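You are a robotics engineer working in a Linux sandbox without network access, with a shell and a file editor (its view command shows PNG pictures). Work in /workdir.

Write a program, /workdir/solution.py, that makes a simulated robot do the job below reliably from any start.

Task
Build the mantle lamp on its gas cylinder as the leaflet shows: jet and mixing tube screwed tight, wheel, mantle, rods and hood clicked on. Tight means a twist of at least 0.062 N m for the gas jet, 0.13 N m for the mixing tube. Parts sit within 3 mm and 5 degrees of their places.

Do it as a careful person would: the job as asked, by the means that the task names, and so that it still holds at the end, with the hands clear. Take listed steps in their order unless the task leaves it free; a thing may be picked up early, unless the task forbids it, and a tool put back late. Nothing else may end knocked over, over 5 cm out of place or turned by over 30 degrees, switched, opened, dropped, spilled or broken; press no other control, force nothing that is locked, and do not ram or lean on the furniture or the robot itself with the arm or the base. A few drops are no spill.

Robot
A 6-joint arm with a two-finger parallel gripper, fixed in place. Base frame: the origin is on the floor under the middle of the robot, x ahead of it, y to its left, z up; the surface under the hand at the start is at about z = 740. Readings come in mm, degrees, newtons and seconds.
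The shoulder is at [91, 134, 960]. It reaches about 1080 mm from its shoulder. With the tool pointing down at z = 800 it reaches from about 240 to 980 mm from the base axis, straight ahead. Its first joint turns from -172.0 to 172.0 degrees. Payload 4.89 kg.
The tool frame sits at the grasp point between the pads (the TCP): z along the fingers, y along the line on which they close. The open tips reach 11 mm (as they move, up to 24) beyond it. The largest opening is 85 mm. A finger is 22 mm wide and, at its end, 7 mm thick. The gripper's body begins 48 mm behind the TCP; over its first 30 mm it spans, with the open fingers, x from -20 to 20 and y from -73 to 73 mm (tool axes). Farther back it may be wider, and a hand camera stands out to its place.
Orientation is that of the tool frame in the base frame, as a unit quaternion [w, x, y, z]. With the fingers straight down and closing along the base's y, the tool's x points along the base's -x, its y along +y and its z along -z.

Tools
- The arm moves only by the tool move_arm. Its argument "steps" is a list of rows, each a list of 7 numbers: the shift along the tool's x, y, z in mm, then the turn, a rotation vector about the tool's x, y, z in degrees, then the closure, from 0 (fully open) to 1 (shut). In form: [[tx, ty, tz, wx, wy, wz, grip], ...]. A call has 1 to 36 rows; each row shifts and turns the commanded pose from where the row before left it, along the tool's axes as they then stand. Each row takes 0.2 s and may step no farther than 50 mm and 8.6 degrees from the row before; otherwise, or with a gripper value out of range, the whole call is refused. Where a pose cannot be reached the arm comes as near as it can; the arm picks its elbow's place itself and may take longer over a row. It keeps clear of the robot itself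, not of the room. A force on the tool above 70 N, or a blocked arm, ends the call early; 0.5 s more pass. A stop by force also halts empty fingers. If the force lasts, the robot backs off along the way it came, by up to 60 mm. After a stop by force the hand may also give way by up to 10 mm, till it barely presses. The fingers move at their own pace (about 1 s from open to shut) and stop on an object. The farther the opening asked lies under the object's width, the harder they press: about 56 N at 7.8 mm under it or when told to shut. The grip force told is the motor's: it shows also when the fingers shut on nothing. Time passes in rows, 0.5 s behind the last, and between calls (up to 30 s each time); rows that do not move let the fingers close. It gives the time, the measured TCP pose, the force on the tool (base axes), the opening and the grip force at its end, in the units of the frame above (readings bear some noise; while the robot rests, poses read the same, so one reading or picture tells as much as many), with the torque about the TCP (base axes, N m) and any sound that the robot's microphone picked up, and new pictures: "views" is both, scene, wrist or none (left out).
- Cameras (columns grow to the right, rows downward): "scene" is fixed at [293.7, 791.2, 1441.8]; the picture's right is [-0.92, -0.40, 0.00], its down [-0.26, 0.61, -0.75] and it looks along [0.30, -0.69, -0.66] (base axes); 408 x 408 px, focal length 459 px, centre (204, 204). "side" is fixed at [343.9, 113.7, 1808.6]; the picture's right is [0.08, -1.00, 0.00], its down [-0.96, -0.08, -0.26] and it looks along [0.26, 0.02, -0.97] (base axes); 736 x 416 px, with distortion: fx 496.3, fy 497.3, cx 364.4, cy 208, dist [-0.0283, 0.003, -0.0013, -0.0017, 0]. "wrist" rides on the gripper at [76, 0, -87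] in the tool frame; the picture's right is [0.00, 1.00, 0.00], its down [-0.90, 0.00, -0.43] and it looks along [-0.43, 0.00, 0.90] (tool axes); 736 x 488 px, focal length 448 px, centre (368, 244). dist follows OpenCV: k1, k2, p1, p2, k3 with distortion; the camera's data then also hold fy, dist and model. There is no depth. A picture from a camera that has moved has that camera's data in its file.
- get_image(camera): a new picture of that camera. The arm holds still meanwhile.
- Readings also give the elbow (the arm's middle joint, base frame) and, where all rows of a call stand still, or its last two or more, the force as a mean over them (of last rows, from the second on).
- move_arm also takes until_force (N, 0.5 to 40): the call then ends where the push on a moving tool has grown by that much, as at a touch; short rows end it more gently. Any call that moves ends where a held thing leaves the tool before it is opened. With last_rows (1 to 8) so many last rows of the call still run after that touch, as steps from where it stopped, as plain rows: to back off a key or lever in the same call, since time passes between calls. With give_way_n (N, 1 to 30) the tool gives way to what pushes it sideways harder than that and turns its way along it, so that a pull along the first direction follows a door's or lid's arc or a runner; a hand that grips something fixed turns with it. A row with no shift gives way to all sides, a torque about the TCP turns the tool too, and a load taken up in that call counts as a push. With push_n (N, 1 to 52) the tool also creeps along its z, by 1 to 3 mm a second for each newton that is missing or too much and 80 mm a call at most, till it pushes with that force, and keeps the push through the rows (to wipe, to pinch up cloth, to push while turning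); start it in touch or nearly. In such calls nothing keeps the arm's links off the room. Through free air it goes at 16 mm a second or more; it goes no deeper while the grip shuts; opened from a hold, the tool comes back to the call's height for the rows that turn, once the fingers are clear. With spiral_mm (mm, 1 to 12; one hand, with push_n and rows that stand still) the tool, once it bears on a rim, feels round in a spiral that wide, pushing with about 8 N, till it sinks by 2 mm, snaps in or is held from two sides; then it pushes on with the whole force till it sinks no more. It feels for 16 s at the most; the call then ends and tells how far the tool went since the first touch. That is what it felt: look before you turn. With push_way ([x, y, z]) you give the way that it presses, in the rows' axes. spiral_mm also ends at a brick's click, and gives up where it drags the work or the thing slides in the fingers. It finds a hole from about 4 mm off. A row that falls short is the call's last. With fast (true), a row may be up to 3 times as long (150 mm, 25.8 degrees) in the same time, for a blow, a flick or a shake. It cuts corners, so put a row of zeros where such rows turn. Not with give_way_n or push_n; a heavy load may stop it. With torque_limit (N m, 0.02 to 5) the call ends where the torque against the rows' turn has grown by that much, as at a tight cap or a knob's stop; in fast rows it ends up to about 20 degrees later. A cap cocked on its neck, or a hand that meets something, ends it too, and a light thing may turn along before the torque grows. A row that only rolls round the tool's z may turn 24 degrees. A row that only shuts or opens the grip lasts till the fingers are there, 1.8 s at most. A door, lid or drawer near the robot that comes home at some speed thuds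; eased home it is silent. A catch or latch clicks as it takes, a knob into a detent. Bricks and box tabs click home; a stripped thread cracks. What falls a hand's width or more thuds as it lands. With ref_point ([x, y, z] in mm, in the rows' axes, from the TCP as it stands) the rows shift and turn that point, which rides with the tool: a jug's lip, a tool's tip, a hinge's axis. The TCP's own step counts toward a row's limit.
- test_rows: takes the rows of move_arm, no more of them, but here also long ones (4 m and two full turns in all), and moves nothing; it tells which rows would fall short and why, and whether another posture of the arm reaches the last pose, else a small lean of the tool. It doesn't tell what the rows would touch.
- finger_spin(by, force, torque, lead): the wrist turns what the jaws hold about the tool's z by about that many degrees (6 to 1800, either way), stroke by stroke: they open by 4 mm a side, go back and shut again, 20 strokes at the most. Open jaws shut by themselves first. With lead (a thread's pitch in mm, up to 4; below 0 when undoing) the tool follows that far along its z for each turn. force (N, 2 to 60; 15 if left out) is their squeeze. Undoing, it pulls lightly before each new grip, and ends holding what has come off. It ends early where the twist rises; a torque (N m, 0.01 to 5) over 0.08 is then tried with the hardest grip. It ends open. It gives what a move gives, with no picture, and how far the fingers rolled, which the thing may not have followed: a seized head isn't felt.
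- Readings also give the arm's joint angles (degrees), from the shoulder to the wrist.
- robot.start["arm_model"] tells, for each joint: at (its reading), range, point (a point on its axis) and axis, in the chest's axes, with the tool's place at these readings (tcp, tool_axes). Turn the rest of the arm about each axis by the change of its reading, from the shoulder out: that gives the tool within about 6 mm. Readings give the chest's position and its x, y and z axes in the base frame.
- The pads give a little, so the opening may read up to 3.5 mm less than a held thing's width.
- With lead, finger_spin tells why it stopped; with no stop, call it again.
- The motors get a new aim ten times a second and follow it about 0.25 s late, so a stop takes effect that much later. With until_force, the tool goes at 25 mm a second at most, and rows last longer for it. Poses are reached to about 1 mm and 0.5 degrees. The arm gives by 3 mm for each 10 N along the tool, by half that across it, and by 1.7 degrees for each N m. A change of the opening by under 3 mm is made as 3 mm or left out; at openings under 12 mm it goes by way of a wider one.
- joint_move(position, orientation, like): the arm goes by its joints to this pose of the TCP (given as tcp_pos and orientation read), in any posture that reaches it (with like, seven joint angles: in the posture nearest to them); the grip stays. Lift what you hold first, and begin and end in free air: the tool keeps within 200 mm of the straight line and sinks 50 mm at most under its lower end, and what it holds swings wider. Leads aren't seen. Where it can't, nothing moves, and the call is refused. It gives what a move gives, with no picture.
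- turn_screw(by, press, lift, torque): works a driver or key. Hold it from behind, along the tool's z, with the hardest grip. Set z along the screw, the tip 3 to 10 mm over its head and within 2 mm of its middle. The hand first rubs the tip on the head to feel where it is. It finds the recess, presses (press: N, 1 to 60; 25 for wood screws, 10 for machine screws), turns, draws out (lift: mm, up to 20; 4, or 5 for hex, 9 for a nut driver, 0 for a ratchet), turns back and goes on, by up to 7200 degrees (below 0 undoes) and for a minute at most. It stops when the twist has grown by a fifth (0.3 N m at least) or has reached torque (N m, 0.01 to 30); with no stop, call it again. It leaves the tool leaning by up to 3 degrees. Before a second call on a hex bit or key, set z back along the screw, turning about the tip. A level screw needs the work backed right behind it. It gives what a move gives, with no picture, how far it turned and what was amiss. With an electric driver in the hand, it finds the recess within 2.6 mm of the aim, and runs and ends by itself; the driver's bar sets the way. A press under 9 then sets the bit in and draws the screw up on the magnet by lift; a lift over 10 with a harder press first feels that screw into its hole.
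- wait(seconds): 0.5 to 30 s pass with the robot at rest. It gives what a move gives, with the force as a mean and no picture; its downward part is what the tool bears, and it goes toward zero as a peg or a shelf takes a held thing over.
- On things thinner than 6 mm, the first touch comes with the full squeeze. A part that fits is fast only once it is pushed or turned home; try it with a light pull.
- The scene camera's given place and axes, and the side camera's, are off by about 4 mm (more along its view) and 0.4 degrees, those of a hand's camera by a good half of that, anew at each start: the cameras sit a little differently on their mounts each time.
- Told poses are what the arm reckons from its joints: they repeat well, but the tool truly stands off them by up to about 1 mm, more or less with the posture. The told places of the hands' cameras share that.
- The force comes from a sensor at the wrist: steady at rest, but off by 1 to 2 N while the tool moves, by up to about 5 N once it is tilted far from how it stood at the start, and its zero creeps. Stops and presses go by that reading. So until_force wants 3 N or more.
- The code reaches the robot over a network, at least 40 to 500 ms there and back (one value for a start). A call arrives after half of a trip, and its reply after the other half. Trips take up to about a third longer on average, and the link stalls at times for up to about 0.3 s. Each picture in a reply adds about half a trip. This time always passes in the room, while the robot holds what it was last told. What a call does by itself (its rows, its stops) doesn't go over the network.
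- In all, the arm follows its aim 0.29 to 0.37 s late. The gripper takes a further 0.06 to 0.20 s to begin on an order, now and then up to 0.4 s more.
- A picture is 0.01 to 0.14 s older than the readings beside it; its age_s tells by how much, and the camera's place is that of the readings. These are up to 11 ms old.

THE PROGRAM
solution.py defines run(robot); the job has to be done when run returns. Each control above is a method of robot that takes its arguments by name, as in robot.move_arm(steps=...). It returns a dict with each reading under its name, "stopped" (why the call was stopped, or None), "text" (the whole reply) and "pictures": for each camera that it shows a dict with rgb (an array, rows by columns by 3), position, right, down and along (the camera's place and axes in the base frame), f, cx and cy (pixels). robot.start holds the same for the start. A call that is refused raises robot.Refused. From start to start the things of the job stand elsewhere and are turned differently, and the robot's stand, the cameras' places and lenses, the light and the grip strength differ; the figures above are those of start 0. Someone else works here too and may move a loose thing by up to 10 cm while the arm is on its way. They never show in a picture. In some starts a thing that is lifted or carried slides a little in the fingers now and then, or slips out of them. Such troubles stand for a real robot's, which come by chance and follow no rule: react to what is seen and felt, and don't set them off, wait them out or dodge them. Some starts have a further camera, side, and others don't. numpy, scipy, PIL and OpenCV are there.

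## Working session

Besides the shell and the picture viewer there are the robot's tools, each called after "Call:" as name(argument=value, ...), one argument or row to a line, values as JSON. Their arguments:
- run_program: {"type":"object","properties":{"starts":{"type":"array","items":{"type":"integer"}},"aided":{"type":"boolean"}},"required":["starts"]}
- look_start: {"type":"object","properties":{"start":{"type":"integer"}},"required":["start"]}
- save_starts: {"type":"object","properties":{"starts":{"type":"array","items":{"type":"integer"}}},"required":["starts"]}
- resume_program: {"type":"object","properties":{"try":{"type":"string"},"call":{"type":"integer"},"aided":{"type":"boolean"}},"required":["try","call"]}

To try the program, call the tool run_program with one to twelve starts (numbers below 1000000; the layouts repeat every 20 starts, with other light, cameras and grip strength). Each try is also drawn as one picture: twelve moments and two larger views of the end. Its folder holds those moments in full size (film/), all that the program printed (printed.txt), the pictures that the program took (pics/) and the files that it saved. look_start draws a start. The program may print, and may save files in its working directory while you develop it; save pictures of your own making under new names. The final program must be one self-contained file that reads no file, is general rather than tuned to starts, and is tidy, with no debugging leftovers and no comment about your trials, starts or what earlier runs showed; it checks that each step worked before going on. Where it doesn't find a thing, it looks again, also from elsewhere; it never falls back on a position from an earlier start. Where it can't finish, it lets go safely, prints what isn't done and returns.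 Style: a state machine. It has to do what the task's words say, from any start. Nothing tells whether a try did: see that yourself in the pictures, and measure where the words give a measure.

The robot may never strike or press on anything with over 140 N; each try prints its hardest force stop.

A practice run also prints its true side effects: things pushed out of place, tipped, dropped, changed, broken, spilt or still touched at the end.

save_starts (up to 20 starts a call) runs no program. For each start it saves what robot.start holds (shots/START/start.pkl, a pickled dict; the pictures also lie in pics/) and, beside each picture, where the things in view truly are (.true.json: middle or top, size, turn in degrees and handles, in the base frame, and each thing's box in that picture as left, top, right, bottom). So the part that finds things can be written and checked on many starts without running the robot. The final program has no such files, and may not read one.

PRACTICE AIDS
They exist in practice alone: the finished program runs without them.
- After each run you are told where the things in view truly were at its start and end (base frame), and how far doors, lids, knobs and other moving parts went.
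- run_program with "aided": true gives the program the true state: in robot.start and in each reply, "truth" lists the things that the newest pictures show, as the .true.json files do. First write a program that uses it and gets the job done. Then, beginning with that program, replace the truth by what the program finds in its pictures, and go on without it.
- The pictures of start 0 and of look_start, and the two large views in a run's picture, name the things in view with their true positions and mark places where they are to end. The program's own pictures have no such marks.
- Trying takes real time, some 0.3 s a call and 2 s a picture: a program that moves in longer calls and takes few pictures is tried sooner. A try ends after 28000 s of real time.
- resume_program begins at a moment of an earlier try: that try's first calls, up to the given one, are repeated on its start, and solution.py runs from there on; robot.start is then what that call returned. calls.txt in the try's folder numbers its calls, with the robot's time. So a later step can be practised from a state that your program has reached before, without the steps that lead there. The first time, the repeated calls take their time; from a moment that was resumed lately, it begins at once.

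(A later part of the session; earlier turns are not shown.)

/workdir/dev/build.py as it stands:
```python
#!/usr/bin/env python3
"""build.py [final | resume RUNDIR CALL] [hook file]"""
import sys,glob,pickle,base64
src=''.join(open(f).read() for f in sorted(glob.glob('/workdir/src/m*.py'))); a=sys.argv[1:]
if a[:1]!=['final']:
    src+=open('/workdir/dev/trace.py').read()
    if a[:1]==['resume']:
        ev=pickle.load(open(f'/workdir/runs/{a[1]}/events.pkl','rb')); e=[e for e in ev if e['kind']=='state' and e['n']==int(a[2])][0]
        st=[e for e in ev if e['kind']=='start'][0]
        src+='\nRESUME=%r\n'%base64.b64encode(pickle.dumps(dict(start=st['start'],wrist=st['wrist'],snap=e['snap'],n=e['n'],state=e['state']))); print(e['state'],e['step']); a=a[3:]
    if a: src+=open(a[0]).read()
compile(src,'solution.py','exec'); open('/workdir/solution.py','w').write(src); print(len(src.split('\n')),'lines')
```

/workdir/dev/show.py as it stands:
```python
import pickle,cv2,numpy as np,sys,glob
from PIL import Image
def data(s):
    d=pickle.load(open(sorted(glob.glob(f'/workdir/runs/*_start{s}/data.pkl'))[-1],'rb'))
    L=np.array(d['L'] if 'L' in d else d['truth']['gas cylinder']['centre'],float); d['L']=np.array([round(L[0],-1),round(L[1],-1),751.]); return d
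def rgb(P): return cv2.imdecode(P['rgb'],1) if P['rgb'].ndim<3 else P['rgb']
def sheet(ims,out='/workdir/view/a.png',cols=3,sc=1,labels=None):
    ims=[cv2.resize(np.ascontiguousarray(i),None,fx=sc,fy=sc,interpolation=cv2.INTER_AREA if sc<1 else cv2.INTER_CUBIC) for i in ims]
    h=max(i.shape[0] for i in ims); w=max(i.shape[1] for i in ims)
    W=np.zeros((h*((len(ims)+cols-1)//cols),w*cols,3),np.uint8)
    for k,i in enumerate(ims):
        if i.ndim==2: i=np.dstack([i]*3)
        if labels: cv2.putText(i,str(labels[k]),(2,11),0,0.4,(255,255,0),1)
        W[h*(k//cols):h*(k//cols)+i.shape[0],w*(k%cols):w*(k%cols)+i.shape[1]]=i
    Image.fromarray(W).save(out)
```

View /workdir/view/a.png

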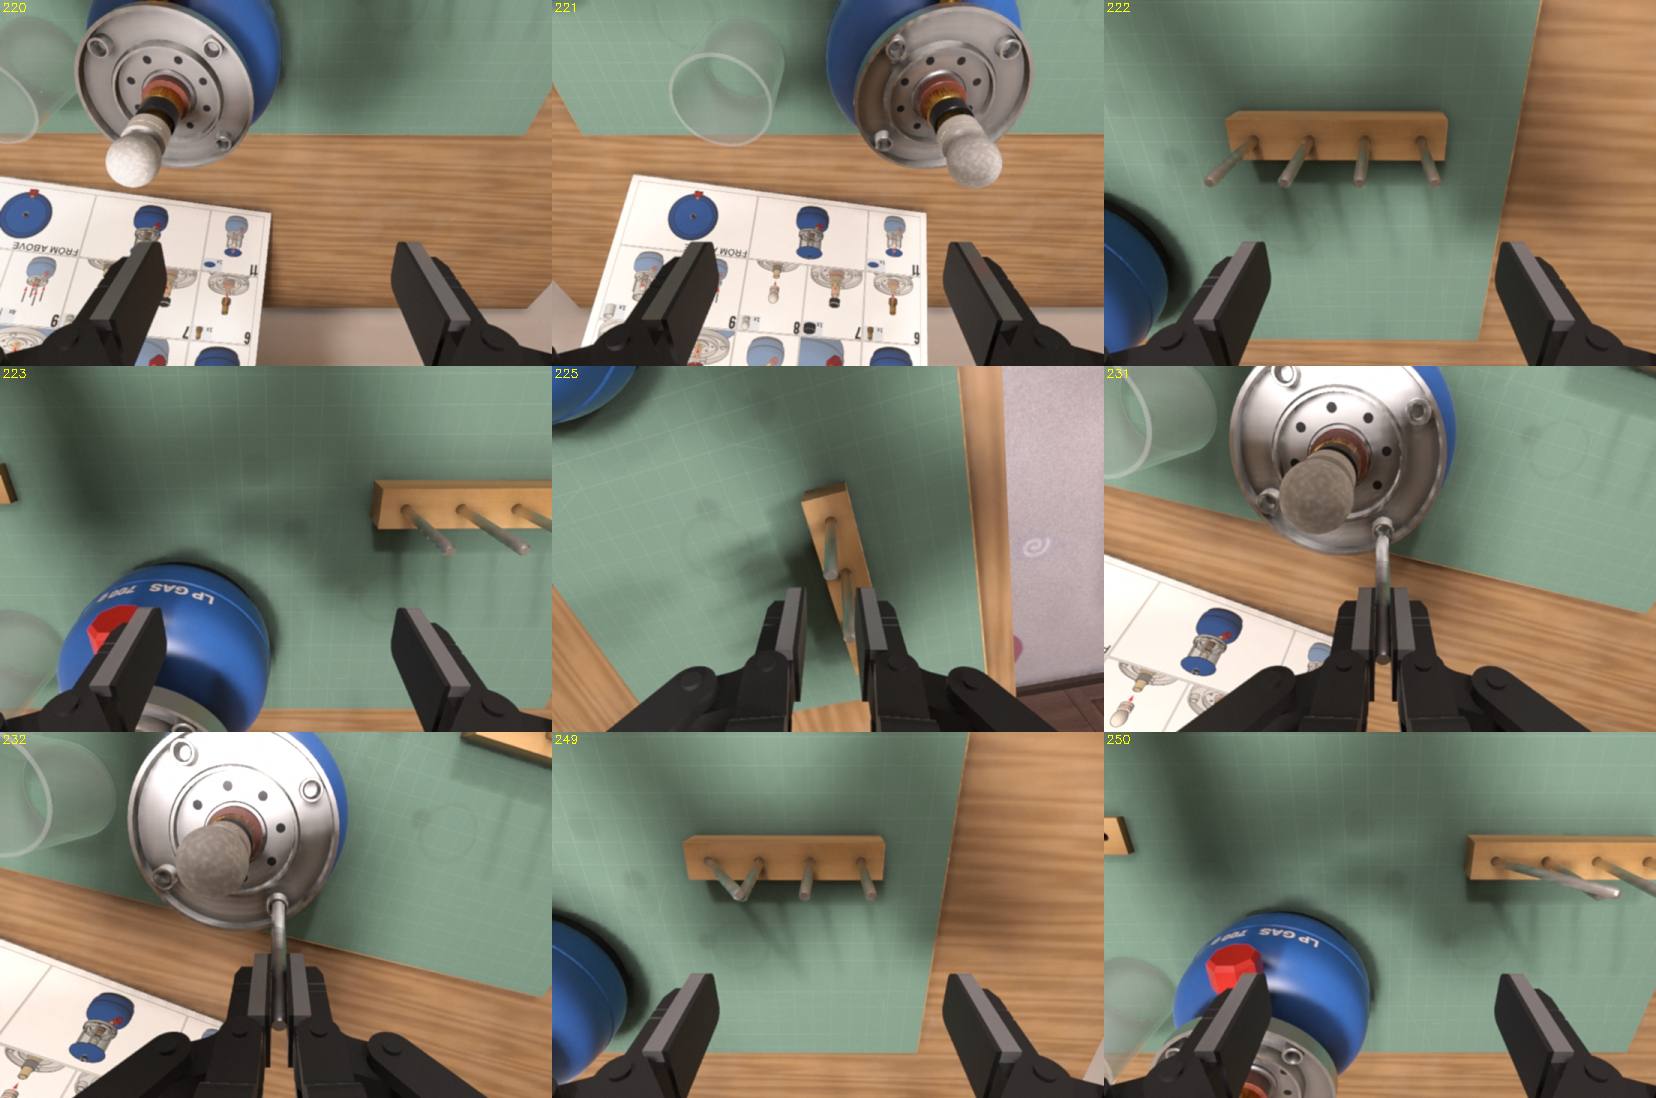

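```bash
cd /workdir && cp solution.py dev/final_032.py && rm -rf dev/src_bak4 && cp -r src dev/src_bak4 && python dev/build.py && cat src/m4_vision.py
```

```text
1934 lines
# ---------------------------------------------------------------------------------------------
# Seeing: colours, spotting things, fitting their outlines
# ---------------------------------------------------------------------------------------------

GREY_FROM_MAT = (0.22, 0.10)  # log(red / green) and log(blue / green) of grey, beside the green mat


def ramp(x, low, high):
    return np.clip((x - low) / (high - low), 0, 1)


def band(x, a, b, c, d):
    return np.minimum(ramp(x, a, b), ramp(x, d, c))


COLOURS = {
    "green": lambda c: band(c.hue, -195, -180, -135, -120) * ramp(c.vivid, 0.1, 0.16),
    "blue": lambda c: band(c.hue, -270, -255, -210, -195) * ramp(c.vivid, 0.06, 0.2),
    "red": lambda c: band(c.hue, -22, -15, 8, 20) * ramp(c.vivid, 0.55, 0.8),
    "salmon": lambda c: band(c.hue, -41, -33, -9, 0) * band(c.vivid, 0.15, 0.28, 0.75, 0.95),
    "wood": lambda c: band(c.hue, -75, -66, -38, -30) * ramp(c.vivid, 0.1, 0.2),
    "brass": lambda c: band(c.hue, -135, -115, -68, -59) * ramp(c.vivid, 0.28, 0.48),
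    "grey": lambda c: ramp(c.vivid, 0.19, 0.12) * ramp(c.light, -1.1, -0.7),
    "white": lambda c: ramp(c.vivid, 0.19, 0.12) * ramp(c.relief, -0.25, 0.05) * ramp(c.light, -0.7, -0.3),
    "paper": lambda c: ramp(c.vivid, 0.19, 0.12) * ramp(c.light, 0.0, 0.2),
    "black": lambda c: ramp(c.relief, -0.2, -0.65) * ramp(c.vivid, 0.5, 0.35),
    "clear": lambda c: ramp(c.ridge, 0.01, 0.06),
}

Tones = namedtuple("Tones", "hue vivid light relief ridge")

# How a thing shows from above: its colour at a level over the mat, in a ring inside its outline
# and not in a ring outside; the least score for that; the tilts of its axis at which it rests;
# and for a long thing, how far the rings are stretched to either side.
Look = namedtuple("Look", "colour level inside outside least rests stretch", defaults=(0,))
LOOKS = {
    "cylinder": Look("blue", 60, (40, 70), (100, 115), 0.55, (0,)),
    "hood": Look("blue", 12, (20, 54), (70, 80), 0.7, (0,)),
    "dish": Look("grey", 8, (18, 55), (66, 74), 0.6, (0,)),
    "block": Look("wood", 8, (5, 13), (24, 29), 0.8, (0,)),
    "wheel": Look("red", 16, (0, 11), (24, 32), 0.5, (90, 0)),
    "ring": Look("salmon", 8, (8, 13), (20, 26), 0.5, (0, 90)),
    "tube": Look("brass", 14, (0, 12), (29, 37), 0.55, (98.3, 0, 180)),
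    "jet": Look("brass", 2, (0, 5), (14, 22), 0.5, (90, 180)),
    "mantle": Look("white", 12, (0, 13), (27, 35), 0.6, (86.7, 0, 150, 180)),
    "sleeve": Look("black", 6, (0, 12), (19, 26), 0.45, (0, 90)),
    "rod": Look("grey", 10, (0, 1.5), (7, 10), 0.68, (90, 109), stretch=40),
    "glass": Look("clear", 96, (40, 41), (45, 49), 0.25, (0,)),
}


class Picture:
    """A wrist picture, with the tool's pose and the opening at that moment."""

    def __init__(self, data, tool, opening, mount, mat_colour=None):
        self.axes = np.c_[data["right"], data["down"], data["along"]]
        self.focal = float(data["f"])
        self.centre = vector(data["cx"], data["cy"]) - 0.5
        self.tool, self.opening, self.mount = tool, opening, mount
        self.rgb = cv2.GaussianBlur(np.asarray(data["rgb"], np.float32), (0, 0), 0.6)
        self.size = self.rgb.shape[1::-1]
        self.colours = {}
        coarse = np.log(cv2.resize(self.rgb, None, fx=0.25, fy=0.25, interpolation=cv2.INTER_AREA) + 4)
        mat = (coarse[..., 1] - coarse[..., ::2].max(axis=2) > 0.06) & (coarse[..., 1] > 4)
        self.mat_colour = np.median(coarse[mat], axis=0) if mat.mean() > 0.02 else mat_colour

    @property
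    def eye(self):
        return Pose(self.tool.p, self.axes) @ self.mount

    def pixels(self, points):
        local = self.eye.inner(points)
        return local[..., :2] / np.maximum(local[..., 2:], 5) * self.focal + self.centre

    def paint(self, canvas, solids, value):
        """Fills the outlines of convex solids."""
        for solid in solids:
            hull = cv2.convexHull(np.clip(self.pixels(solid), -9000, 9000).astype(np.float32))
            cv2.fillConvexPoly(canvas, np.round(hull * 8).astype(np.int32), value, shift=3)
        return canvas

    @cached_property
    def fingers(self):
        """The fingers' shape in the tool frame, a little too large."""
        boxes = [side * pose.outer(BOX_CORNERS * (half + 0.9))
                 for pose, half in finger_boxes(self.opening) for side in (1, MIRROR)]
        return Shape(*(Solid(box, box) for box in boxes))

    @cached_property
    def free(self):
        """1 where neither the fingers nor the picture's border are."""
        mask = np.zeros(self.size[::-1], np.uint8)
        mask[3:-3, 3:-3] = 1
        return self.paint(mask, map(self.tool.outer, self.fingers.solids), 0)

    def shows(self, points):
        """Which of the points lie in the picture and not behind a finger."""
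        pixels = np.round(self.pixels(points)).astype(int)
        shown = ((pixels >= 3) & (pixels < np.array(self.size) - 3)).all(axis=1)
        doubtful = shown & (self.free[tuple((pixels * shown[:, None]).T[::-1])] == 0)
        if doubtful.any():
            shown[doubtful] = ~self.fingers.hides(self.tool.inner(self.eye.p), self.tool.inner(points[doubtful]))
        return shown

    @cached_property
    def tones(self):
        """Hue, vividness and lightness beside the mat's; lightness beside the surroundings; pale lines."""
        if self.mat_colour is None:
            raise Trouble("the mat is not in view")
        red, green, blue = cv2.split(np.log(self.rgb + 4) - self.mat_colour.astype(np.float32))
        u, v = (cv2.GaussianBlur(x - green - grey, (0, 0), 0.7) for x, grey in zip((red, blue), GREY_FROM_MAT))
        light, vivid = (red + green + blue) / 3, np.hypot(u, v)
        small = cv2.resize(np.clip(light * 60 + 128, 0, 255).astype(np.uint8), None, fx=0.5, fy=0.5)
        surroundings = (cv2.resize(cv2.medianBlur(small, 61), self.size).astype(np.float32) - 128) / 60
        pale = cv2.GaussianBlur(0.3 * light - vivid, (0, 0), 0.6)
        ridge = cv2.morphologyEx(pale, cv2.MORPH_TOPHAT, cv2.getStructuringElement(cv2.MORPH_ELLIPSE, (15, 15)))
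        return Tones((np.degrees(np.arctan2(v, u)) + 270) % 360 - 270, vivid, light, light - surroundings, ridge)

    def colour(self, name):
        """From 0 to 1, how much each pixel has that colour."""
        if name not in self.colours:
            self.colours[name] = COLOURS[name](self.tones).astype(np.float32)
        return self.colours[name]

    def from_above(self, image, corner, cells, cell):
        """The image laid onto the level plane that begins at the corner, as rows along y."""
        local = np.c_[self.eye.R[0] * cell, self.eye.R[1] * cell, self.eye.inner(corner)]
        lens = np.array([[self.focal, 0, self.centre[0]], [0, self.focal, self.centre[1]], [0, 0, 1]])
        return cv2.warpPerspective(image, lens @ local, cells, flags=cv2.INTER_LINEAR | cv2.WARP_INVERSE_MAP)


def annulus(radii, cell, bar):
    """Weights between two distances from the line that runs from -bar to bar."""
    count = math.ceil((radii[1] + length(bar)) / cell)
    y, x = np.mgrid[-count:count + 1, -count:count + 1] * cell
    distance = distance_to_segment(np.c_[x.ravel(), y.ravel()], -bar[:2], bar[:2]).reshape(x.shape)
    weights = band(distance, radii[0] - cell, radii[0], radii[1], radii[1] + cell).astype(np.float32)
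    return weights / weights.sum()


def spot(picture, kind, level, around, reach, known=()):
    """Where a thing of that kind shows best within reach of a point: (score, point).

    The score tells how much more of its colour lies inside its outline than just outside.
    The known things are left out of the picture.
    """
    look = LOOKS[kind]
    cell = 2.5 if look.inside[1] > 50 else 1.25
    margin = np.asarray(reach, float) * (1, 1) + look.outside[1] + look.stretch
    corner, cells = np.r_[around[:2] - margin, level + look.level], tuple(int(n) for n in 2 * margin / cell)
    free = picture.free.astype(np.float32)
    for thing in known:
        picture.paint(free, [thing.pose.outer(s + 2 * np.sign(s - s.mean(axis=0))) for s in thing.shape.solids], 0)
    layers = [picture.from_above(image, corner, cells, cell) for image in (picture.colour(look.colour) * free, free)]

    def contrast(yaw):
        rings = (annulus(radii, cell, look.stretch * heading(yaw)) for radii in (look.inside, look.outside))
        (inner, inner_seen), (outer, outer_seen) = (
            [cv2.filter2D(layer, -1, ring, borderType=cv2.BORDER_CONSTANT) for layer in layers] for ring in rings)
        difference = inner / np.maximum(inner_seen, 0.1) - outer / np.maximum(outer_seen, 0.1)
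        return difference * ramp(inner_seen, 0.4, 0.9) * ramp(outer_seen, 0.25, 0.6)

    score = np.max([contrast(yaw) for yaw in range(0, 180, 6 if look.stretch else 180)], axis=0)
    border = int((look.outside[1] + look.stretch) / cell)
    score = cv2.GaussianBlur(score, (0, 0), 1)[border:-border, border:-border]
    row, column = np.unravel_index(score.argmax(), score.shape)
    _, labels = cv2.connectedComponents((score >= score.max() - 0.1 * abs(score.max())).astype(np.uint8))
    row, column = np.argwhere(labels == labels[row, column]).mean(axis=0)
    return float(score.max()), corner + cell * vector(column + border, row + border, 0)


def outline(picture, shape, pose, screens=(), marks=True):
    """The visible points of a shape's outline and marks, and their normals in the picture."""
    eye = picture.eye.p
    points, normals, own = [], [], []
    facing = marks and angle(eye - pose.outer(shape.middle), pose.axis) < 70
    for index, loop in enumerate(shape.solids + shape.marks * facing):
        loop = pose.outer(loop)
        pixels = picture.pixels(loop).astype(np.float32)
        order = cv2.convexHull(pixels, returnPoints=False)[:, 0]
        loop, pixels = loop[order], pixels[order]
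        sides = np.roll(pixels, -1, axis=0) - pixels
        sizes = np.maximum(np.linalg.norm(sides, axis=1), 1e-6)
        ends = np.cumsum(sizes)
        along = np.arange(0.5, ends[-1], max(2.0, ends[-1] / 220))
        side = np.searchsorted(ends, along)
        share = 1 - (ends[side] - along) / sizes[side]
        points.append(loop[side] + share[:, None] * (np.roll(loop, -1, axis=0) - loop)[side])
        normals.append(np.c_[sides[side, 1], -sides[side, 0]] / sizes[side, None])
        own.append(np.full(len(side), index < len(shape.solids)))
    points, normals, own = map(np.concatenate, (points, normals, own))
    visible = picture.shows(points)
    if len(shape.solids) > 1:
        visible[visible & own] = ~shape.hides(pose.inner(eye), pose.inner(points[visible & own]))
    for other in screens:
        if distance_to_segment(other.middle[None], eye, points.mean(axis=0))[0] < other.radius + length(shape.half):
            visible[visible] = ~other.shape.hides(other.pose.inner(eye), other.pose.inner(points[visible]))
    return points[visible], normals[visible]


def nearest_edges(picture, pixels, normals, reach):
    """How far along each normal the clearest near edge lies, and how clearly."""
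    steps = np.arange(-reach - 1, reach + 1.01, 0.5)
    tangents = np.c_[-normals[:, 1], normals[:, 0]]
    profile = 0
    for side in (-1, 0, 1):
        at = ((pixels + side * tangents)[:, None] + normals[:, None] * steps[:, None]).astype(np.float32)
        profile = profile + cv2.remap(picture.rgb, at[..., 0], at[..., 1], cv2.INTER_CUBIC) / 3
    change = profile[:, 2:] - profile[:, :-2]
    grey = change.mean(axis=2)
    strength = np.sqrt(4 * ((change - grey[..., None]) ** 2).sum(axis=2) + 0.7 * grey ** 2)
    steps = steps[1:-1]
    peak = (strength[:, 1:-1] >= strength[:, :-2]) & (strength[:, 1:-1] >= strength[:, 2:])
    merit = (strength * np.exp(-0.5 * (steps / (1.2 * reach)) ** 2))[:, 1:-1] * peak
    best, rows = merit.argmax(axis=1) + 1, np.arange(len(pixels))
    before, top, after = (strength[rows, best + k] for k in (-1, 0, 1))
    offsets = steps[best] + 0.25 * (before - after) / np.minimum(before - 2 * top + after, -1e-6)
    return np.clip(offsets, -reach, reach), ramp(top, 2, 12) * peak.any(axis=1)


def colour_borders(image, pixels, normals, reach):
    """How far along each normal a colour ends, and how clearly."""
    steps = np.arange(-reach - 3, reach + 3.01)
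    at = (pixels[:, None] + normals[:, None] * steps[:, None]).astype(np.float32)
    total = np.cumsum(cv2.remap(image, at[..., 0], at[..., 1], cv2.INTER_LINEAR) - 0.5, axis=1)
    best, rows = total[:, 3:-3].argmax(axis=1) + 3, np.arange(len(pixels))
    drop = (2 * total[rows, best] - total[rows, best - 3] - total[rows, best + 3]) / 3
    return steps[best] + 0.5, ramp(drop, 0.1, 0.6)


Fit = namedtuple("Fit", "pose score spread")


def fit(pictures, shape, start, slack, screens=(), reaches=(7, 5, 3, 2, 2), colour=None,
        axes=np.eye(3), calibrate=False):
    """Moves a shape until its outline lies on the edges in the pictures, or on a colour's border.

    slack tells how far it may shift along and turn about the axes. With calibrate, the
    camera's mount is corrected too. The score is the share of the outline that found an edge,
    the spread how well the shape's place is determined.
    """
    pose, moved = start, np.zeros(12)
    stiffness = 1 / np.r_[slack, [6, 6, 6, 1, 1, 1] if calibrate else [1e-6] * 6] ** 2
    score, spread = 0.0, math.inf
    for reach in reaches:
        pivot = pose.outer(shape.middle)
        slopes, offsets, clarities = [], [], []
        for picture in pictures:
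            points, normals = outline(picture, shape, pose, screens, marks=not colour)
            if len(points) < 5:
                continue
            if colour:
                offset, clarity = colour_borders(picture.colour(colour), picture.pixels(points), normals, reach)
            else:
                offset, clarity = nearest_edges(picture, picture.pixels(points), normals, reach)
            local = picture.eye.inner(points)
            pull = np.c_[normals, -(normals * local[:, :2]).sum(axis=1) / local[:, 2]] * picture.focal / local[:, 2:]
            outer = pull @ picture.eye.R.T
            slopes.append(np.c_[outer @ axes, np.radians(np.cross(points - pivot, outer)) @ axes,
                                -pull, np.radians(np.cross(pull, local))])
            offsets.append(offset)
            clarities.append(clarity)
        if not slopes:
            return Fit(start, 0.0, math.inf)
        slope, offset, trust = map(np.concatenate, (slopes, offsets, clarities))
        step = np.zeros(12)
        for scale in (reach, reach / 2, reach / 4, reach / 4):
            weights = trust / (1 + ((offset - slope @ step) / scale) ** 2)
            normal = slope.T @ (slope * weights[:, None]) + np.diag(stiffness)
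            step = np.linalg.solve(normal, slope.T @ (weights * offset) - stiffness * moved)
        moved += step
        pose = pose.turned(turn(axes @ step[3:6]), pivot).shifted(axes @ step[:3])
        support = np.sqrt(trust) * ramp(np.abs(offset - slope @ step), 3.5 if colour else 1.4, 0.5)
        score = float(np.average(support, weights=np.linalg.norm(slope[:, :6] * slack, axis=1)))
        spread = math.sqrt(np.trace(np.linalg.inv(normal)[:3, :3]))
        if calibrate:
            mount = pictures[0].mount
            mount.p, mount.R = mount.p + mount.R @ step[6:9], mount.R @ turn(step[9:])
    return Fit(pose, score, spread)
```

Call:
run_program(
  starts=[103],
  aided=true,
)

```text
start 103: the program ran to its end; ended at 909 s after 304 calls; force stops 0; side effects: none; picture: runs/033_start103/film.png
truly, at the start (base frame, mm): lamp dish middle [705.0, 628.0, 758.0], turned -102.0 degrees; spacer ring middle [595.0, 310.0, 756.0], turned -90.0 degrees; air sleeve middle [545.0, 205.0, 757.0], turned 172.0 degrees; lamp glass middle [762.0, 104.0, 799.0], turned -56.0 degrees; valve wheel middle [589.0, 380.0, 765.0], turned -90.0 degrees; gas jet middle [515.0, 93.0, 756.0], turned 138.0 degrees; mixing tube middle [600.0, 220.0, 773.0], turned -90.0 degrees; lamp mantle middle [898.0, -15.0, 754.0], turned 173.0 degrees; guard rod middle [615.0, 570.0, 799.0], turned -90.0 degrees; guard rod middle [615.0, 530.0, 799.0], turned -90.0 degrees; guard rod middle [615.0, 490.0, 799.0], turned -90.0 degrees; guard rod middle [615.0, 450.0, 799.0], turned -90.0 degrees; lamp hood middle [642.0, -65.0, 771.0], turned 132.0 degrees
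truly, at the end (base frame, mm): lamp dish middle [740.0, 270.0, 880.0], turned 180.0 degrees; spacer ring middle [740.0, 270.0, 885.0], turned -98.0 degrees; air sleeve middle [740.0, 270.0, 910.0], turned 159.0 degrees; lamp glass middle [740.0, 271.0, 925.0], turned -25.0 degrees; valve wheel middle [659.0, 270.0, 861.0], turned -90.0 degrees; gas jet middle [740.0, 270.0, 903.0], turned 104.0 degrees; mixing tube middle [740.0, 270.0, 912.0], turned -79.0 degrees; lamp mantle middle [740.0, 270.0, 948.0], turned 98.0 degrees; guard rod middle [776.0, 234.0, 925.0], turned -135.0 degrees; guard rod middle [705.0, 235.0, 925.0], turned -150.0 degrees; guard rod middle [705.0, 305.0, 925.0], turned 180.0 degrees; guard rod middle [776.0, 305.0, 925.0], turned -150.0 degrees; lamp hood middle [740.0, 270.0, 986.0], turned 166.0 degrees; gas cylinder middle [739.0, 270.0, 826.0], turned -90.0 degrees; mantle lamp board middle [685.0, 270.0, 758.0], turned -90.0 degrees
t 908.8 calls 304 left 0
```

```bash
cd /workdir && awk '/FIND_PART rod 0/,/FIND_PART rod 2/' runs/033_start103/log.txt | cut -c1-200; grep -h -B3 -A3 SLID runs/02[4-9]_*/log.txt runs/03*/log.txt | grep -E "SLID|truth" | cut -c1-160 | head -70
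```

```text
FIND_PART rod 0 (call 169) 
  170 t624 move12  p[618.8 542.9 917.9] F[-0.2 -0.2  0.3] w85.2 PIC 
    truth [615.0, 450.0, 799.0] tilt 0 yaw -90.0 truth-belief [-0.5 -0.1 -0.3]
  171 t626 move7  p[616.9 358.5 918.9] F[-0.3  0.1  0. ] w85.2 PIC 
    truth [615.0, 450.0, 799.0] tilt 0 yaw -90.0 truth-belief [-0.5 -0.1 -0.3]
PICK rod 0 (call 171) (0, array([-0.3, -1. ,  0. ]), np.float64(0.2))
  172 t630 move12  p[614.8 450.3 895.8] F[ 0.  -0.3  0.4] w19.6 PIC 
    truth [615.0, 450.0, 799.0] tilt 0 yaw -90.0 truth-belief [-0.  0. -0.]
  173 t633 move11 {'until_force': 6} p[615.  450.3 840.9] F[-0.8  0.   0.8] w19.6  
  174 t635 move1  p[614.9 450.3 841.1] F[-1.3  0.2  0.8] w6.8  
  175 t637 move4  p[614.7 450.2 880.8] F[-0.1 -0.3 -1.1] w6.8  
SET_ON rod 0 (call 175) 
  176 t641 move16  p[777.6 305.4 986.5] F[0.4 0.6 0.1] w6.8 PIC 
    truth [778.0, 306.0, 944.0] tilt 0 yaw -150.0 truth-belief [ 0.7  0.6 -0.6]
  177 t643 move4  p[777.7 305.5 986. ] F[-0.4  0.3 -0.4] w6.8  
  178 t645 move4  p[777.6 305.5 986.4] F[-0.1  0.2  0.2] w6.8  
  179 t648 move13 {'until_force': 4} p[777.1 305.4 968.6] F[ 0.2 -0.2  1. ] w6.8  STOP stopped in row 11: the force on the tool changed by as much as was asked; the commanded pose now lies on the row'
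    after lower h=1.4
  180 t649 move1  p[777.1 305.4 968.5] F[-0.1 -0.2  4.3] w6.8  
  181 t650 move1  p[777.1 305.4 968.4] F[-0.6 -0.5  8. ] w6.8  
  182 t651 move1  p[777.1 305.3 968.3] F[-1.  -0.5 11.4] w6.8  
  183 t652 move1  p[776.6 305.3 967.1] F[-3.7 -1.  14. ] w6.8   heard: snap
    after press h=-0.1
  184 t654 move1  p[775.9 305.5 967.2] F[-2.8 -0.1  3.1] w6.8  
  185 t655 move1  p[776.9 305.8 966.8] F[-0.5  0.4  0.4] w20.0  
  186 t657 move5  p[ 776.8  305.9 1021.5] F[-0.7  0.   0.2] w20.0  
CHECK rod 0 (call 186) 
  187 t659 move5  p[ 757.8  389.8 1026.3] F[ 0.4 -1.1 -1.8] w85.2 PIC 
    truth [776.0, 305.0, 925.0] tilt 0 yaw -150.0 truth-belief [-0.8 -0.5 -0.3]
  188 t661 move7  p[ 759.2  221.6 1026.2] F[ 0.2  0.  -2.1] w85.2 PIC 
    truth [776.0, 305.0, 925.0] tilt 0 yaw -150.0 truth-belief [-0.8 -0.5 -0.3]
    check 0.88 [-1.1 -0.6 -0.3] 0.2
FIND_PART rod 1 (call 188) 
  189 t665 move13  p[617.2 583.  920. ] F[-0.3 -0.4  0.4] w85.2 PIC 
    truth [615.0, 490.0, 799.0] tilt 0 yaw -90.0 truth-belief [-0.6 -0.1 -0.3]
  190 t668 move7  p[616.4 398.1 918.4] F[-0.6  0.   0.5] w85.2 PIC 
    truth [615.0, 490.0, 799.0] tilt 0 yaw -90.0 truth-belief [-0.6 -0.1 -0.3]
PICK rod 1 (call 190) (0, array([-0.3, -1. ,  0. ]), np.float64(0.2))
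  191 t672 move12  p[614.6 491.3 895.5] F[-0.2 -0.6  0.5] w20.4 PIC 
    truth [615.0, 490.0, 799.0] tilt 0 yaw -90.0 truth-belief [-0.3 -0.  -0. ]
  192 t674 move4  p[614.  490.3 896.1] F[-0.4 -0.5  0.6] w20.4  
  193 t677 move12 {'until_force': 6} p[614.5 489.9 841.1] F[-0.6  0.3  0.5] w20.4  
  194 t678 move4  p[615.2 490.3 841.2] F[-0.3  0.1  0.7] w20.4  
  195 t680 move4  p[613.7 490.5 840. ] F[-0.2 -0.2  0.5] w20.4  
  196 t682 move4  p[614.9 490.4 841. ] F[-0.2 -0.1  0.6] w20.4  
  197 t684 move1  p[614.8 490.4 841. ] F[-0.3 -0.3  0.6] w6.8  
  198 t685 move4  p[614.8 490.6 881.2] F[-0.5  0.1 -0.2] w6.8  
SET_ON rod 1 (call 198) 
  199 t690 move19  p[704.6 306.  986.6] F[-0.8  0.3  0.4] w6.8 PIC 
    truth [704.0, 306.0, 945.0] tilt 0 yaw -180.0 truth-belief [-0.5  0.2  0.4]
  200 t692 move4  p[704.4 306.  986.3] F[-0.4  0.   0.5] w6.8  
  201 t694 move4  p[705.7 305.9 986.8] F[-0.3  0.1  0.4] w6.8  
  202 t696 move4  p[704.6 305.2 985.7] F[-0.4  0.2  0.7] w6.8  
  203 t699 move13 {'until_force': 4} p[704.7 305.6 968.3] F[0.2 0.1 1.5] w6.8  STOP stopped in row 12: the force on the tool changed by as much as was asked; the commanded pose now lies on the row's l
    after lower h=1.0
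  204 t700 move1  p[704.7 305.6 968.3] F[-0.6  0.1  4.9] w6.8  
  205 t701 move1  p[704.9 305.7 968.2] F[-1.  -0.2  8.6] w6.8  
  206 t702 move1  p[705.2 305.8 968.1] F[-1.2 -0.4 12.7] w6.8  
  207 t704 move1  p[704.9 305.5 967.2] F[-0.2  0.5 14.8] w6.8   heard: snap
    after press h=-0.1
  208 t705 move1  p[705.1 305.6 967.3] F[0.4 0.1 1.4] w6.8  
  209 t706 move1  p[705.1 305.6 967.2] F[-0.3 -0.2  0.8] w20.0  
  210 t708 move5  p[ 704.8  305.6 1021.7] F[-0.4  0.2  0.3] w20.0  
CHECK rod 1 (call 210) 
  211 t710 move5  p[ 685.2  390.3 1025.8] F[ 0.2 -0.9 -1.5] w85.2 PIC 
    truth [705.0, 305.0, 925.0] tilt 0 yaw 180.0 truth-belief [ 0.4 -0.8 -0.3]
  212 t713 move7  p[ 687.1  222.2 1025.3] F[ 0.2 -0.1 -1.1] w85.2 PIC 
    truth [705.0, 305.0, 925.0] tilt 0 yaw 180.0 truth-belief [ 0.4 -0.8 -0.3]
    check 0.84 [ 0.3 -0.4 -0.3] 0.3
FIND_PART rod 2 (call 212) 
    truth [738.0, 270.0, 862.0] tilt 95 yaw -90.0 truth-belief [-0.1  0.5  1.5]
    SLID [ 0.7 -0.  -2.5] 0.1
    truth [739.0, 271.0, 861.0] tilt 95 yaw -90.0 truth-belief [ 1.1 -0.1 -0.2]
    SLID [ 0.3 -0.   0.1] -3.3
    truth [839.0, 121.0, 941.0] tilt 4 yaw 165.0 truth-belief [-0.8  0.5 -2. ]
    SLID [2.8 0.  0. ] -0.1
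    truth [841.0, 120.0, 945.0] tilt 4 yaw 165.0 truth-belief [ 0.6 -0.3  0.6]
    SLID [-0.8 -0.   0.4] -5.9
    truth [642.0, 119.0, 920.0] tilt 0 yaw 60.0 truth-belief [ 1.  -0.4 -0.9]
    SLID [ 0.2 -0.   0.1] 2.9
    truth [640.0, 120.0, 920.0] tilt 3 yaw 105.0 truth-belief [ 0.4  0.2 -0.9]
    truth [640.0, 120.0, 946.0] tilt 2 yaw 167.0 truth-belief [ 0.8 -0.1 -0.4]
    SLID [-0.2  0.   0.1] -3.3
    truth [640.0, 121.0, 944.0] tilt 2 yaw 167.0 truth-belief [-0.2  0.9 -1.1]
    truth [640.0, 118.0, 967.0] tilt 1 yaw -164.0 truth-belief [ 1.3 -1.1 -0.8]
    SLID [ 0.  -0.  -2.9] 0.3
    truth [640.0, 121.0, 963.0] tilt 0 yaw -165.0 truth-belief [-0.3  0.7 -2.8]
    truth [637.0, 120.0, 863.0] tilt 94 yaw -90.0 truth-belief [-1.7 -0.8  1.7]
    SLID [ 0.6  0.  -2.5] 0.1
    truth [638.0, 121.0, 861.0] tilt 95 yaw -90.0 truth-belief [-0.4 -0.2 -0.6]
    truth [778.0, 156.0, 942.0] tilt 0 yaw -150.0 truth-belief [ 0.3 -0.3 -2.9]
    SLID [-0.1  0.   2.9] 1.0
    truth [777.0, 156.0, 946.0] tilt 2 yaw -165.0 truth-belief [-0.7 -0.6  0.5]
    truth [704.0, 156.0, 944.0] tilt 1 yaw 180.0 truth-belief [-0.3 -0.9 -1.8]
    SLID [ 2.9  0.  -0.1] 2.2
    truth [708.0, 155.0, 943.0] tilt 2 yaw 180.0 truth-belief [ 2.8 -1.3 -2.3]
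    truth [740.0, 271.0, 921.0] tilt 1 yaw 108.0 truth-belief [0.8 0.3 0.8]
    SLID [-0.1  0.  -0.2] -3.0
    truth [740.0, 271.0, 920.0] tilt 1 yaw 108.0 truth-belief [0.2 1.1 0.6]
    truth [741.0, 270.0, 941.0] tilt 0 yaw -62.0 truth-belief [ 0.7  0.2 -3.3]
    SLID [0.5 0.  3.3] -1.4
    truth [741.0, 270.0, 943.0] tilt 1 yaw -61.0 truth-belief [ 1.1  0.3 -0.9]
    truth [704.0, 234.0, 943.0] tilt 1 yaw -150.0 truth-belief [-0.5  0.1 -0.6]
    SLID [-0.1  0.   2.9] 0.2
    truth [704.0, 234.0, 947.0] tilt 1 yaw -150.0 truth-belief [-0.4 -0.3  2.7]
    truth [690.0, 171.0, 944.0] tilt 1 yaw -165.0 truth-belief [-0.3  1.1 -0.7]
    SLID [-0.4  0.   0. ] -3.0
    truth [690.0, 170.0, 944.0] tilt 2 yaw -165.0 truth-belief [-0.7  0.6 -0.8]
    truth [689.0, 170.0, 964.0] tilt 0 yaw -165.0 truth-belief [-0.9  0.8 -1.7]
    SLID [-0.6  0.   0.5] 3.4
    truth [690.0, 171.0, 963.0] tilt 3 yaw -166.0 truth-belief [-1.3  0.7 -2.3]
    truth [690.0, 170.0, 919.0] tilt 1 yaw 75.0 truth-belief [ 0.3 -1.5  0. ]
    SLID [0.3 0.  0.2] 3.0
    truth [690.0, 170.0, 920.0] tilt 3 yaw 75.0 truth-belief [ 0.2 -0.5  0.3]
    truth [690.0, 169.0, 944.0] tilt 1 yaw -167.0 truth-belief [ 0.4 -1.2  0.6]
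    SLID [-0.3 -0.   0. ] -2.9
    truth [690.0, 171.0, 944.0] tilt 2 yaw -166.0 truth-belief [ 0.1 -1.2  0.1]
    truth [688.0, 170.0, 920.0] tilt 4 yaw -89.0 truth-belief [-0.8  1.3  0.2]
    SLID [ 0.3 -0.  -0.3] 3.0
    truth [689.0, 171.0, 919.0] tilt 6 yaw -89.0 truth-belief [-0.7  0.8 -0.7]
    truth [753.0, 234.0, 945.0] tilt 1 yaw -150.0 truth-belief [-0.2  0.1 -0.4]
    SLID [-0.1  0.   2.9] 1.8
    truth [753.0, 235.0, 947.0] tilt 2 yaw -150.0 truth-belief [-0.3 -0.2  2.3]
    truth [690.0, 271.0, 944.0] tilt 4 yaw 180.0 truth-belief [ 0.4  0.2 -0.7]
    SLID [0.2 0.  0.4] -3.9
    truth [690.0, 270.0, 943.0] tilt 0 yaw 180.0 truth-belief [ 0.1  0.1 -1. ]
    truth [791.0, 71.0, 921.0] tilt 1 yaw 91.0 truth-belief [0.2 0.4 1. ]
    SLID [ 0.1 -0.   0.1] 2.9
    truth [790.0, 71.0, 920.0] tilt 3 yaw 91.0 truth-belief [0.2 0.3 0.8]
    truth [827.0, 185.0, 943.0] tilt 0 yaw -159.0 truth-belief [ 0.3  1.  -1.1]
    SLID [-0.1  0.   2.9] 1.7
    truth [825.0, 185.0, 947.0] tilt 2 yaw -160.0 truth-belief [-0.   0.6  2.5]
    truth [688.0, 120.0, 861.0] tilt 90 yaw -126.0 truth-belief [ 0.1 -0.2  0.8]
    SLID [-0.2  0.   0. ] 2.9
    truth [688.0, 121.0, 861.0] tilt 92 yaw 173.0 truth-belief [-0.1  0.6  0.5]
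    truth [790.0, 120.0, 923.0] tilt 3 yaw 47.0 truth-belief [-0.2  0.4  2.1]
    SLID [-0.4  0.  -0.5] -2.9
    truth [790.0, 121.0, 921.0] tilt 1 yaw 92.0 truth-belief [0.  0.4 0.9]
    truth [757.0, 157.0, 943.0] tilt 0 yaw -179.0 truth-belief [ 1.1  0.5 -0.8]
    SLID [-0.1  0.   2.9] 1.5
```

```bash
cd /workdir && cat dev/off.py; cat src/m2_robot.py
```

```text
"""Offline helpers: the sources as one namespace, and recorded pictures."""
import glob,time,json,os
from show import *
exec(''.join(open(f).read() for f in sorted(glob.glob('/workdir/src/m*.py'))))
np.set_printoptions(suppress=True,linewidth=200,precision=2)
NAMES={'gas jet':'jet','mixing tube':'tube','lamp mantle':'mantle','air sleeve':'sleeve','spacer ring':'ring','lamp dish':'dish','lamp glass':'glass','lamp hood':'hood','valve wheel':'wheel'}
def qR(q): return Rotation.from_quat([*q[1:],q[0]]).as_matrix()
def load(s):
    d=data(s); P=d['start']['pictures']['wrist']; A=np.c_[P['right'],P['down'],P['along']]
    mount=Pose((P['position']-np.array(d['start']['tcp_pos']))@A); pics={}; mat=None
    for k,P in d.items():
        if k in('start','truth','L'): continue
        pics[k]=p=Picture(dict(P,rgb=rgb(P)),Pose(P['tcp'],qR(P['ori'])),P['opening'],mount,mat); mat=p.mat_colour
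        p.truth={NAMES[t['name']]:t for t in P['truth'] if t['name'] in NAMES}
    return d,pics,mount
def draw(pic,shape,pose,screens=(),size=240,pad=10,im=None):
    px=pic.pixels(pose.outer(shape.corners)); lo=np.maximum(px.min(0)-pad,0).astype(int); hi=np.minimum(px.max(0)+pad,pic.size).astype(int)
    if (hi-lo).min()<3: return np.zeros((size,size,3),np.uint8)
    sc=size/max(hi-lo); im=pic.rgb if im is None else im
    im=cv2.resize(np.clip(im[lo[1]:hi[1],lo[0]:hi[0]],0,255).astype(np.uint8),None,fx=sc,fy=sc,interpolation=cv2.INTER_CUBIC)
    for u in (pic.pixels(outline(pic,shape,pose,screens)[0])-lo+0.5)*sc-0.5: cv2.circle(im,(int(round(u[0])),int(round(u[1]))),0 if size<300 else 1,(255,0,255),-1)
    return im
def loadc(s):
    d,pics,mount=load(s); c=pickle.load(open('/workdir/dev/calib.pkl','rb'))[s]; mount.p,mount.R=c[:2]
    return d,pics,Pose(*c[2:])
def make_bench(d,pics,lamp):
    b=Bench(Kinematics(d['start'])); sv=[p for k,p in pics.items() if k.startswith('survey')]
    b.put('cylinder',lamp); b.board=locate_board(sv,lamp); b.put('rack',locate_rack(sv,b.board)); leaf=locate_leaflet(sv,b.board)
    if leaf: b.put('leaflet',leaf)
    for n in [k for k in list(LOOKS)[1:] if k!='rod']:
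        f=locate(sv,b,n,b.board.p,(240,470))
        if f: b.put(n,f)
    for k,h in enumerate(rack_holes(b.things['rack'].pose)): b.put(f'rod {k}',h)
    return b
def cached_bench(s,d,pics,lamp):
    f=f'/workdir/dev/cache/b{s}.pkl'; b=Bench(Kinematics(d['start'])); c=pickle.load(open(f,'rb')); b.board=Pose(*c.pop('board'))
    for n,(p,R) in c.items(): b.put(n,Pose(p,R))
    return b
def events(run):
    ev=pickle.load(open(f'/workdir/runs/{run}/events.pkl','rb')); ns=[int(l.split()[0]) for l in open(f'/workdir/runs/{run}/log.txt') if ' PIC ' in l]
    for e in ev:
        if e['kind']=='pic': e['k']=ns.index(e['n'])+1
    return ev
def bench_of(ev,e):
    b=Bench(Kinematics(ev[0]['start'])); s=e['snap']
    for n,p in s['things'].items(): b.put(n,Pose(*p))
    b.board=s['board'] and Pose(*s['board']); return b
def pic_of(run,e,mount=None):
    f=sorted(glob.glob(f'/workdir/runs/{run}/pics/*_wrist.json'),key=lambda f:int(f.split('/')[-1].split('_')[0]))[e['k']][:-5]; P=json.load(open(f+'.json')); P['rgb']=np.array(Image.open(f+'.png').convert('RGB'))
    return Picture(P,Pose(*e['tool']),e['opening'],mount or Pose(*e['snap']['mount']),e['snap']['mat'])
def step_of(n): return [s for s in STEPS if s.name==n][0]
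# ---------------------------------------------------------------------------------------------
# The robot
# ---------------------------------------------------------------------------------------------

FULL_OPENING = 85.0
PAD_HALF = 11.0
HOUSING_RADIUS = 42.0
LINK_RADII = (58.0, 62.0, 76.0, 76.0)  # from the wrist to the forearm
ROLL_LIMIT = 168.0
MOST_ROWS = 36  # in one call
MIRROR = vector(1, -1, 1)

Posture = namedtuple("Posture", "roll links")


def tip_reach(opening):
    """How far the finger tips stand beyond the TCP."""
    return math.sqrt(57.15 ** 2 - (opening / 2 - 5.5) ** 2) - 32.8


def span(xs, ys, zs):
    bounds = np.array([xs, ys, zs], float)
    return Pose(bounds.mean(axis=1)), np.abs(bounds[:, 1] - bounds[:, 0]) / 2


def finger_boxes(opening):
    """Boxes (pose, half size) in the tool frame around the finger on the +y side, its tip first."""
    tip, pad = tip_reach(opening), opening / 2
    layers = [(PAD_HALF, pad, pad + 7.5, tip, tip - 15),
              (PAD_HALF + 1, pad, pad + 15, tip - 15, tip - 37),
              (20, pad, pad + 24, tip - 37, tip - 46),
              (20, pad / 2, min(pad + 40, 74), tip - 46, -52)]
    return [span((-x, x), (inner, outer), (z0, z1)) for x, inner, outer, z0, z1 in layers]


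def hand_boxes(opening):
    """A finger, the linkage, the camera's bracket and the camera. The hand is alike on both sides."""
    wide = 66 + 9 * opening / FULL_OPENING
    return finger_boxes(opening) + [
        span((-21, 21), (-wide, wide), (-105, -48)),
        span((-60, 70), (-22, 22), (-130, -82)),
        (Pose((82, 0, -103), turn(-25.4 * Y)), vector(17, 19, 19))]


class Kinematics:
    """The arm's build: three parallel joints in a plane, then two joints at the wrist."""

    def __init__(self, start):
        model = start["arm_model"]
        points = np.array(model["point"], float)
        normal = np.array(model["axis"][1], float)
        tcp, along = np.array(model["tcp"], float), np.array(model["axis"][6], float)
        wrist = tcp + along * ((points[5] - tcp) @ along)

        self.base = points[0] + start["chest position"]
        self.tool = length(wrist - tcp)
        self.offset = float((wrist - points[0]) @ normal)
        self.neck = length(wrist - points[5])
        self.crank = length(points[5] - points[4])
        self.upper = length(across(points[3] - points[1], normal))
        self.fore = length(across(points[4] - points[3], normal))

    def _wrist(self, p, along):
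        wrist = p - self.tool * along
        out = wrist - self.base
        lean = math.degrees(math.asin(min(1.0, self.offset / length(out[:2]))))
        normal = heading(bearing(out) - lean + 90)
        return wrist, normal, unit(np.cross(along, normal))

    def posture(self, tool):
        """The last joint's angle and the links near the hand, or None where out of reach."""
        wrist, normal, neck = self._wrist(tool.p, tool.axis)
        knuckle = wrist - self.neck * neck
        joint = knuckle - self.crank * normal
        reach = knuckle - self.offset * normal - self.base
        far = length(reach)
        roll = math.degrees(math.atan2(-tool.R[:, 0] @ np.cross(tool.axis, neck), -tool.R[:, 0] @ neck))
        if (not 210 < far < self.upper + self.fore - 18 or length(reach[:2]) < 160
                or abs(roll) > ROLL_LIMIT or abs(tool.axis @ normal) > 0.92):
            return None
        share = (far ** 2 + self.upper ** 2 - self.fore ** 2) / (2 * far)
        elbow = self.base + (share * reach + math.sqrt(self.upper ** 2 - share ** 2) * np.cross(reach, normal)) / far
        return Posture(roll, [(wrist + 50 * tool.axis, wrist), (wrist + 10 * neck, knuckle - 10 * neck),
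                              (knuckle, joint - 10 * normal), (joint, elbow)])

    def glide(self, start, goal):
        """Poses from after start up to goal that turn the last joint evenly, or None."""
        ends = self.posture(start), self.posture(goal)
        if None in ends:
            return straight(start, goal) if ends[1] else None
        lean = turn_of(swing(start.axis, goal.axis))
        count = len(straight(start, goal))
        while True:
            poses = [start]
            for share in np.arange(1, count + 1) / count:
                p = start.p + share * (goal.p - start.p)
                along = turn(lean * share) @ start.axis
                roll = ends[0].roll + share * (ends[1].roll - ends[0].roll)
                x = -turn(roll * along) @ self._wrist(p, along)[2]
                poses.append(Pose(p, np.c_[x, np.cross(along, x), along]))
            worst = max(length(turn_of(b.R @ a.R.T)) for a, b in zip(poses, poses[1:]))
            if worst <= 8.3:
                return poses[1:]
            count = math.ceil(count * worst / 8.0)


class Arm:
    """Moves the tool to poses in the base frame and keeps the newest readings."""

    def __init__(self, robot):
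        self.robot = robot
        self.kinematics = Kinematics(robot.start)
        self.sounds = []
        self.note(robot.start)
        self.resume()

    def resume(self):
        """Takes the pose and the opening as they are for the ones commanded."""
        self.aim = self.pose
        self.closure = float(np.clip(1 - self.opening / FULL_OPENING, 0, 1))

    def has_heard(self, *words):
        return any(word in sound for word in words for sound in self.sounds)

    def note(self, reply):
        """Keeps the readings of a reply."""
        w, x, y, z = reply["orientation"]
        self.reply = reply
        self.pose = Pose(reply["tcp_pos"], Rotation.from_quat([x, y, z, w]).as_matrix())
        self.force = np.array(reply["wrist_force"], float)
        self.opening = float(reply["gripper_width"])
        if reply.get("heard"):
            self.sounds.append(str(reply["heard"]))

    def follow(self, poses, opening=None, views="none", **options):
        """Runs through the poses, a row each. Tells whether it got to the last of them."""
        if opening is not None:
            self.closure = float(np.clip(1 - opening / FULL_OPENING, 0, 1))
        rows = []
        for pose in poses:
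            step = self.aim.inverse() @ pose
            rows.append([*step.p.tolist(), *turn_of(step.R).tolist(), self.closure])
            self.aim = pose
        while rows:
            batch, rows = rows[:MOST_ROWS], rows[MOST_ROWS:]
            self.note(self.robot.move_arm(steps=batch, views="none" if rows else views, **options))
            if self.reply["stopped"] or any(words in self.reply["text"] for words in ("out of reach", "leant on")):
                self.aim = self.pose
                return False
        return True

    def move(self, goal, step=40.0, **options):
        return self.follow(straight(self.aim, goal, step), **options)

    def shift(self, by, step=40.0, **options):
        return self.move(self.aim.shifted(by), step, **options)

    def settle(self, goal, way, within=0.35):
        """In free air: corrects the pose until it reads as the goal.

        The arm ignores very small orders, so each correction comes with a short stroke back and
        forth along the way in which the tool goes on, where a miss matters the least.
        """
        for _ in range(3):
            miss, twist = goal.p - self.pose.p, turn_of(goal.R @ self.pose.R.T)
            if max(length(across(miss, way)), abs(miss @ way) / 2, length(twist)) < within:
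                break
            aim = Pose(self.aim.p + 0.85 * miss, turn(0.85 * twist) @ self.aim.R)
            self.follow([aim.shifted(-4 * way)] * 2 + [aim.shifted(-2 * way), aim])

    def grip(self, opening):
        self.follow([self.aim], opening)
```

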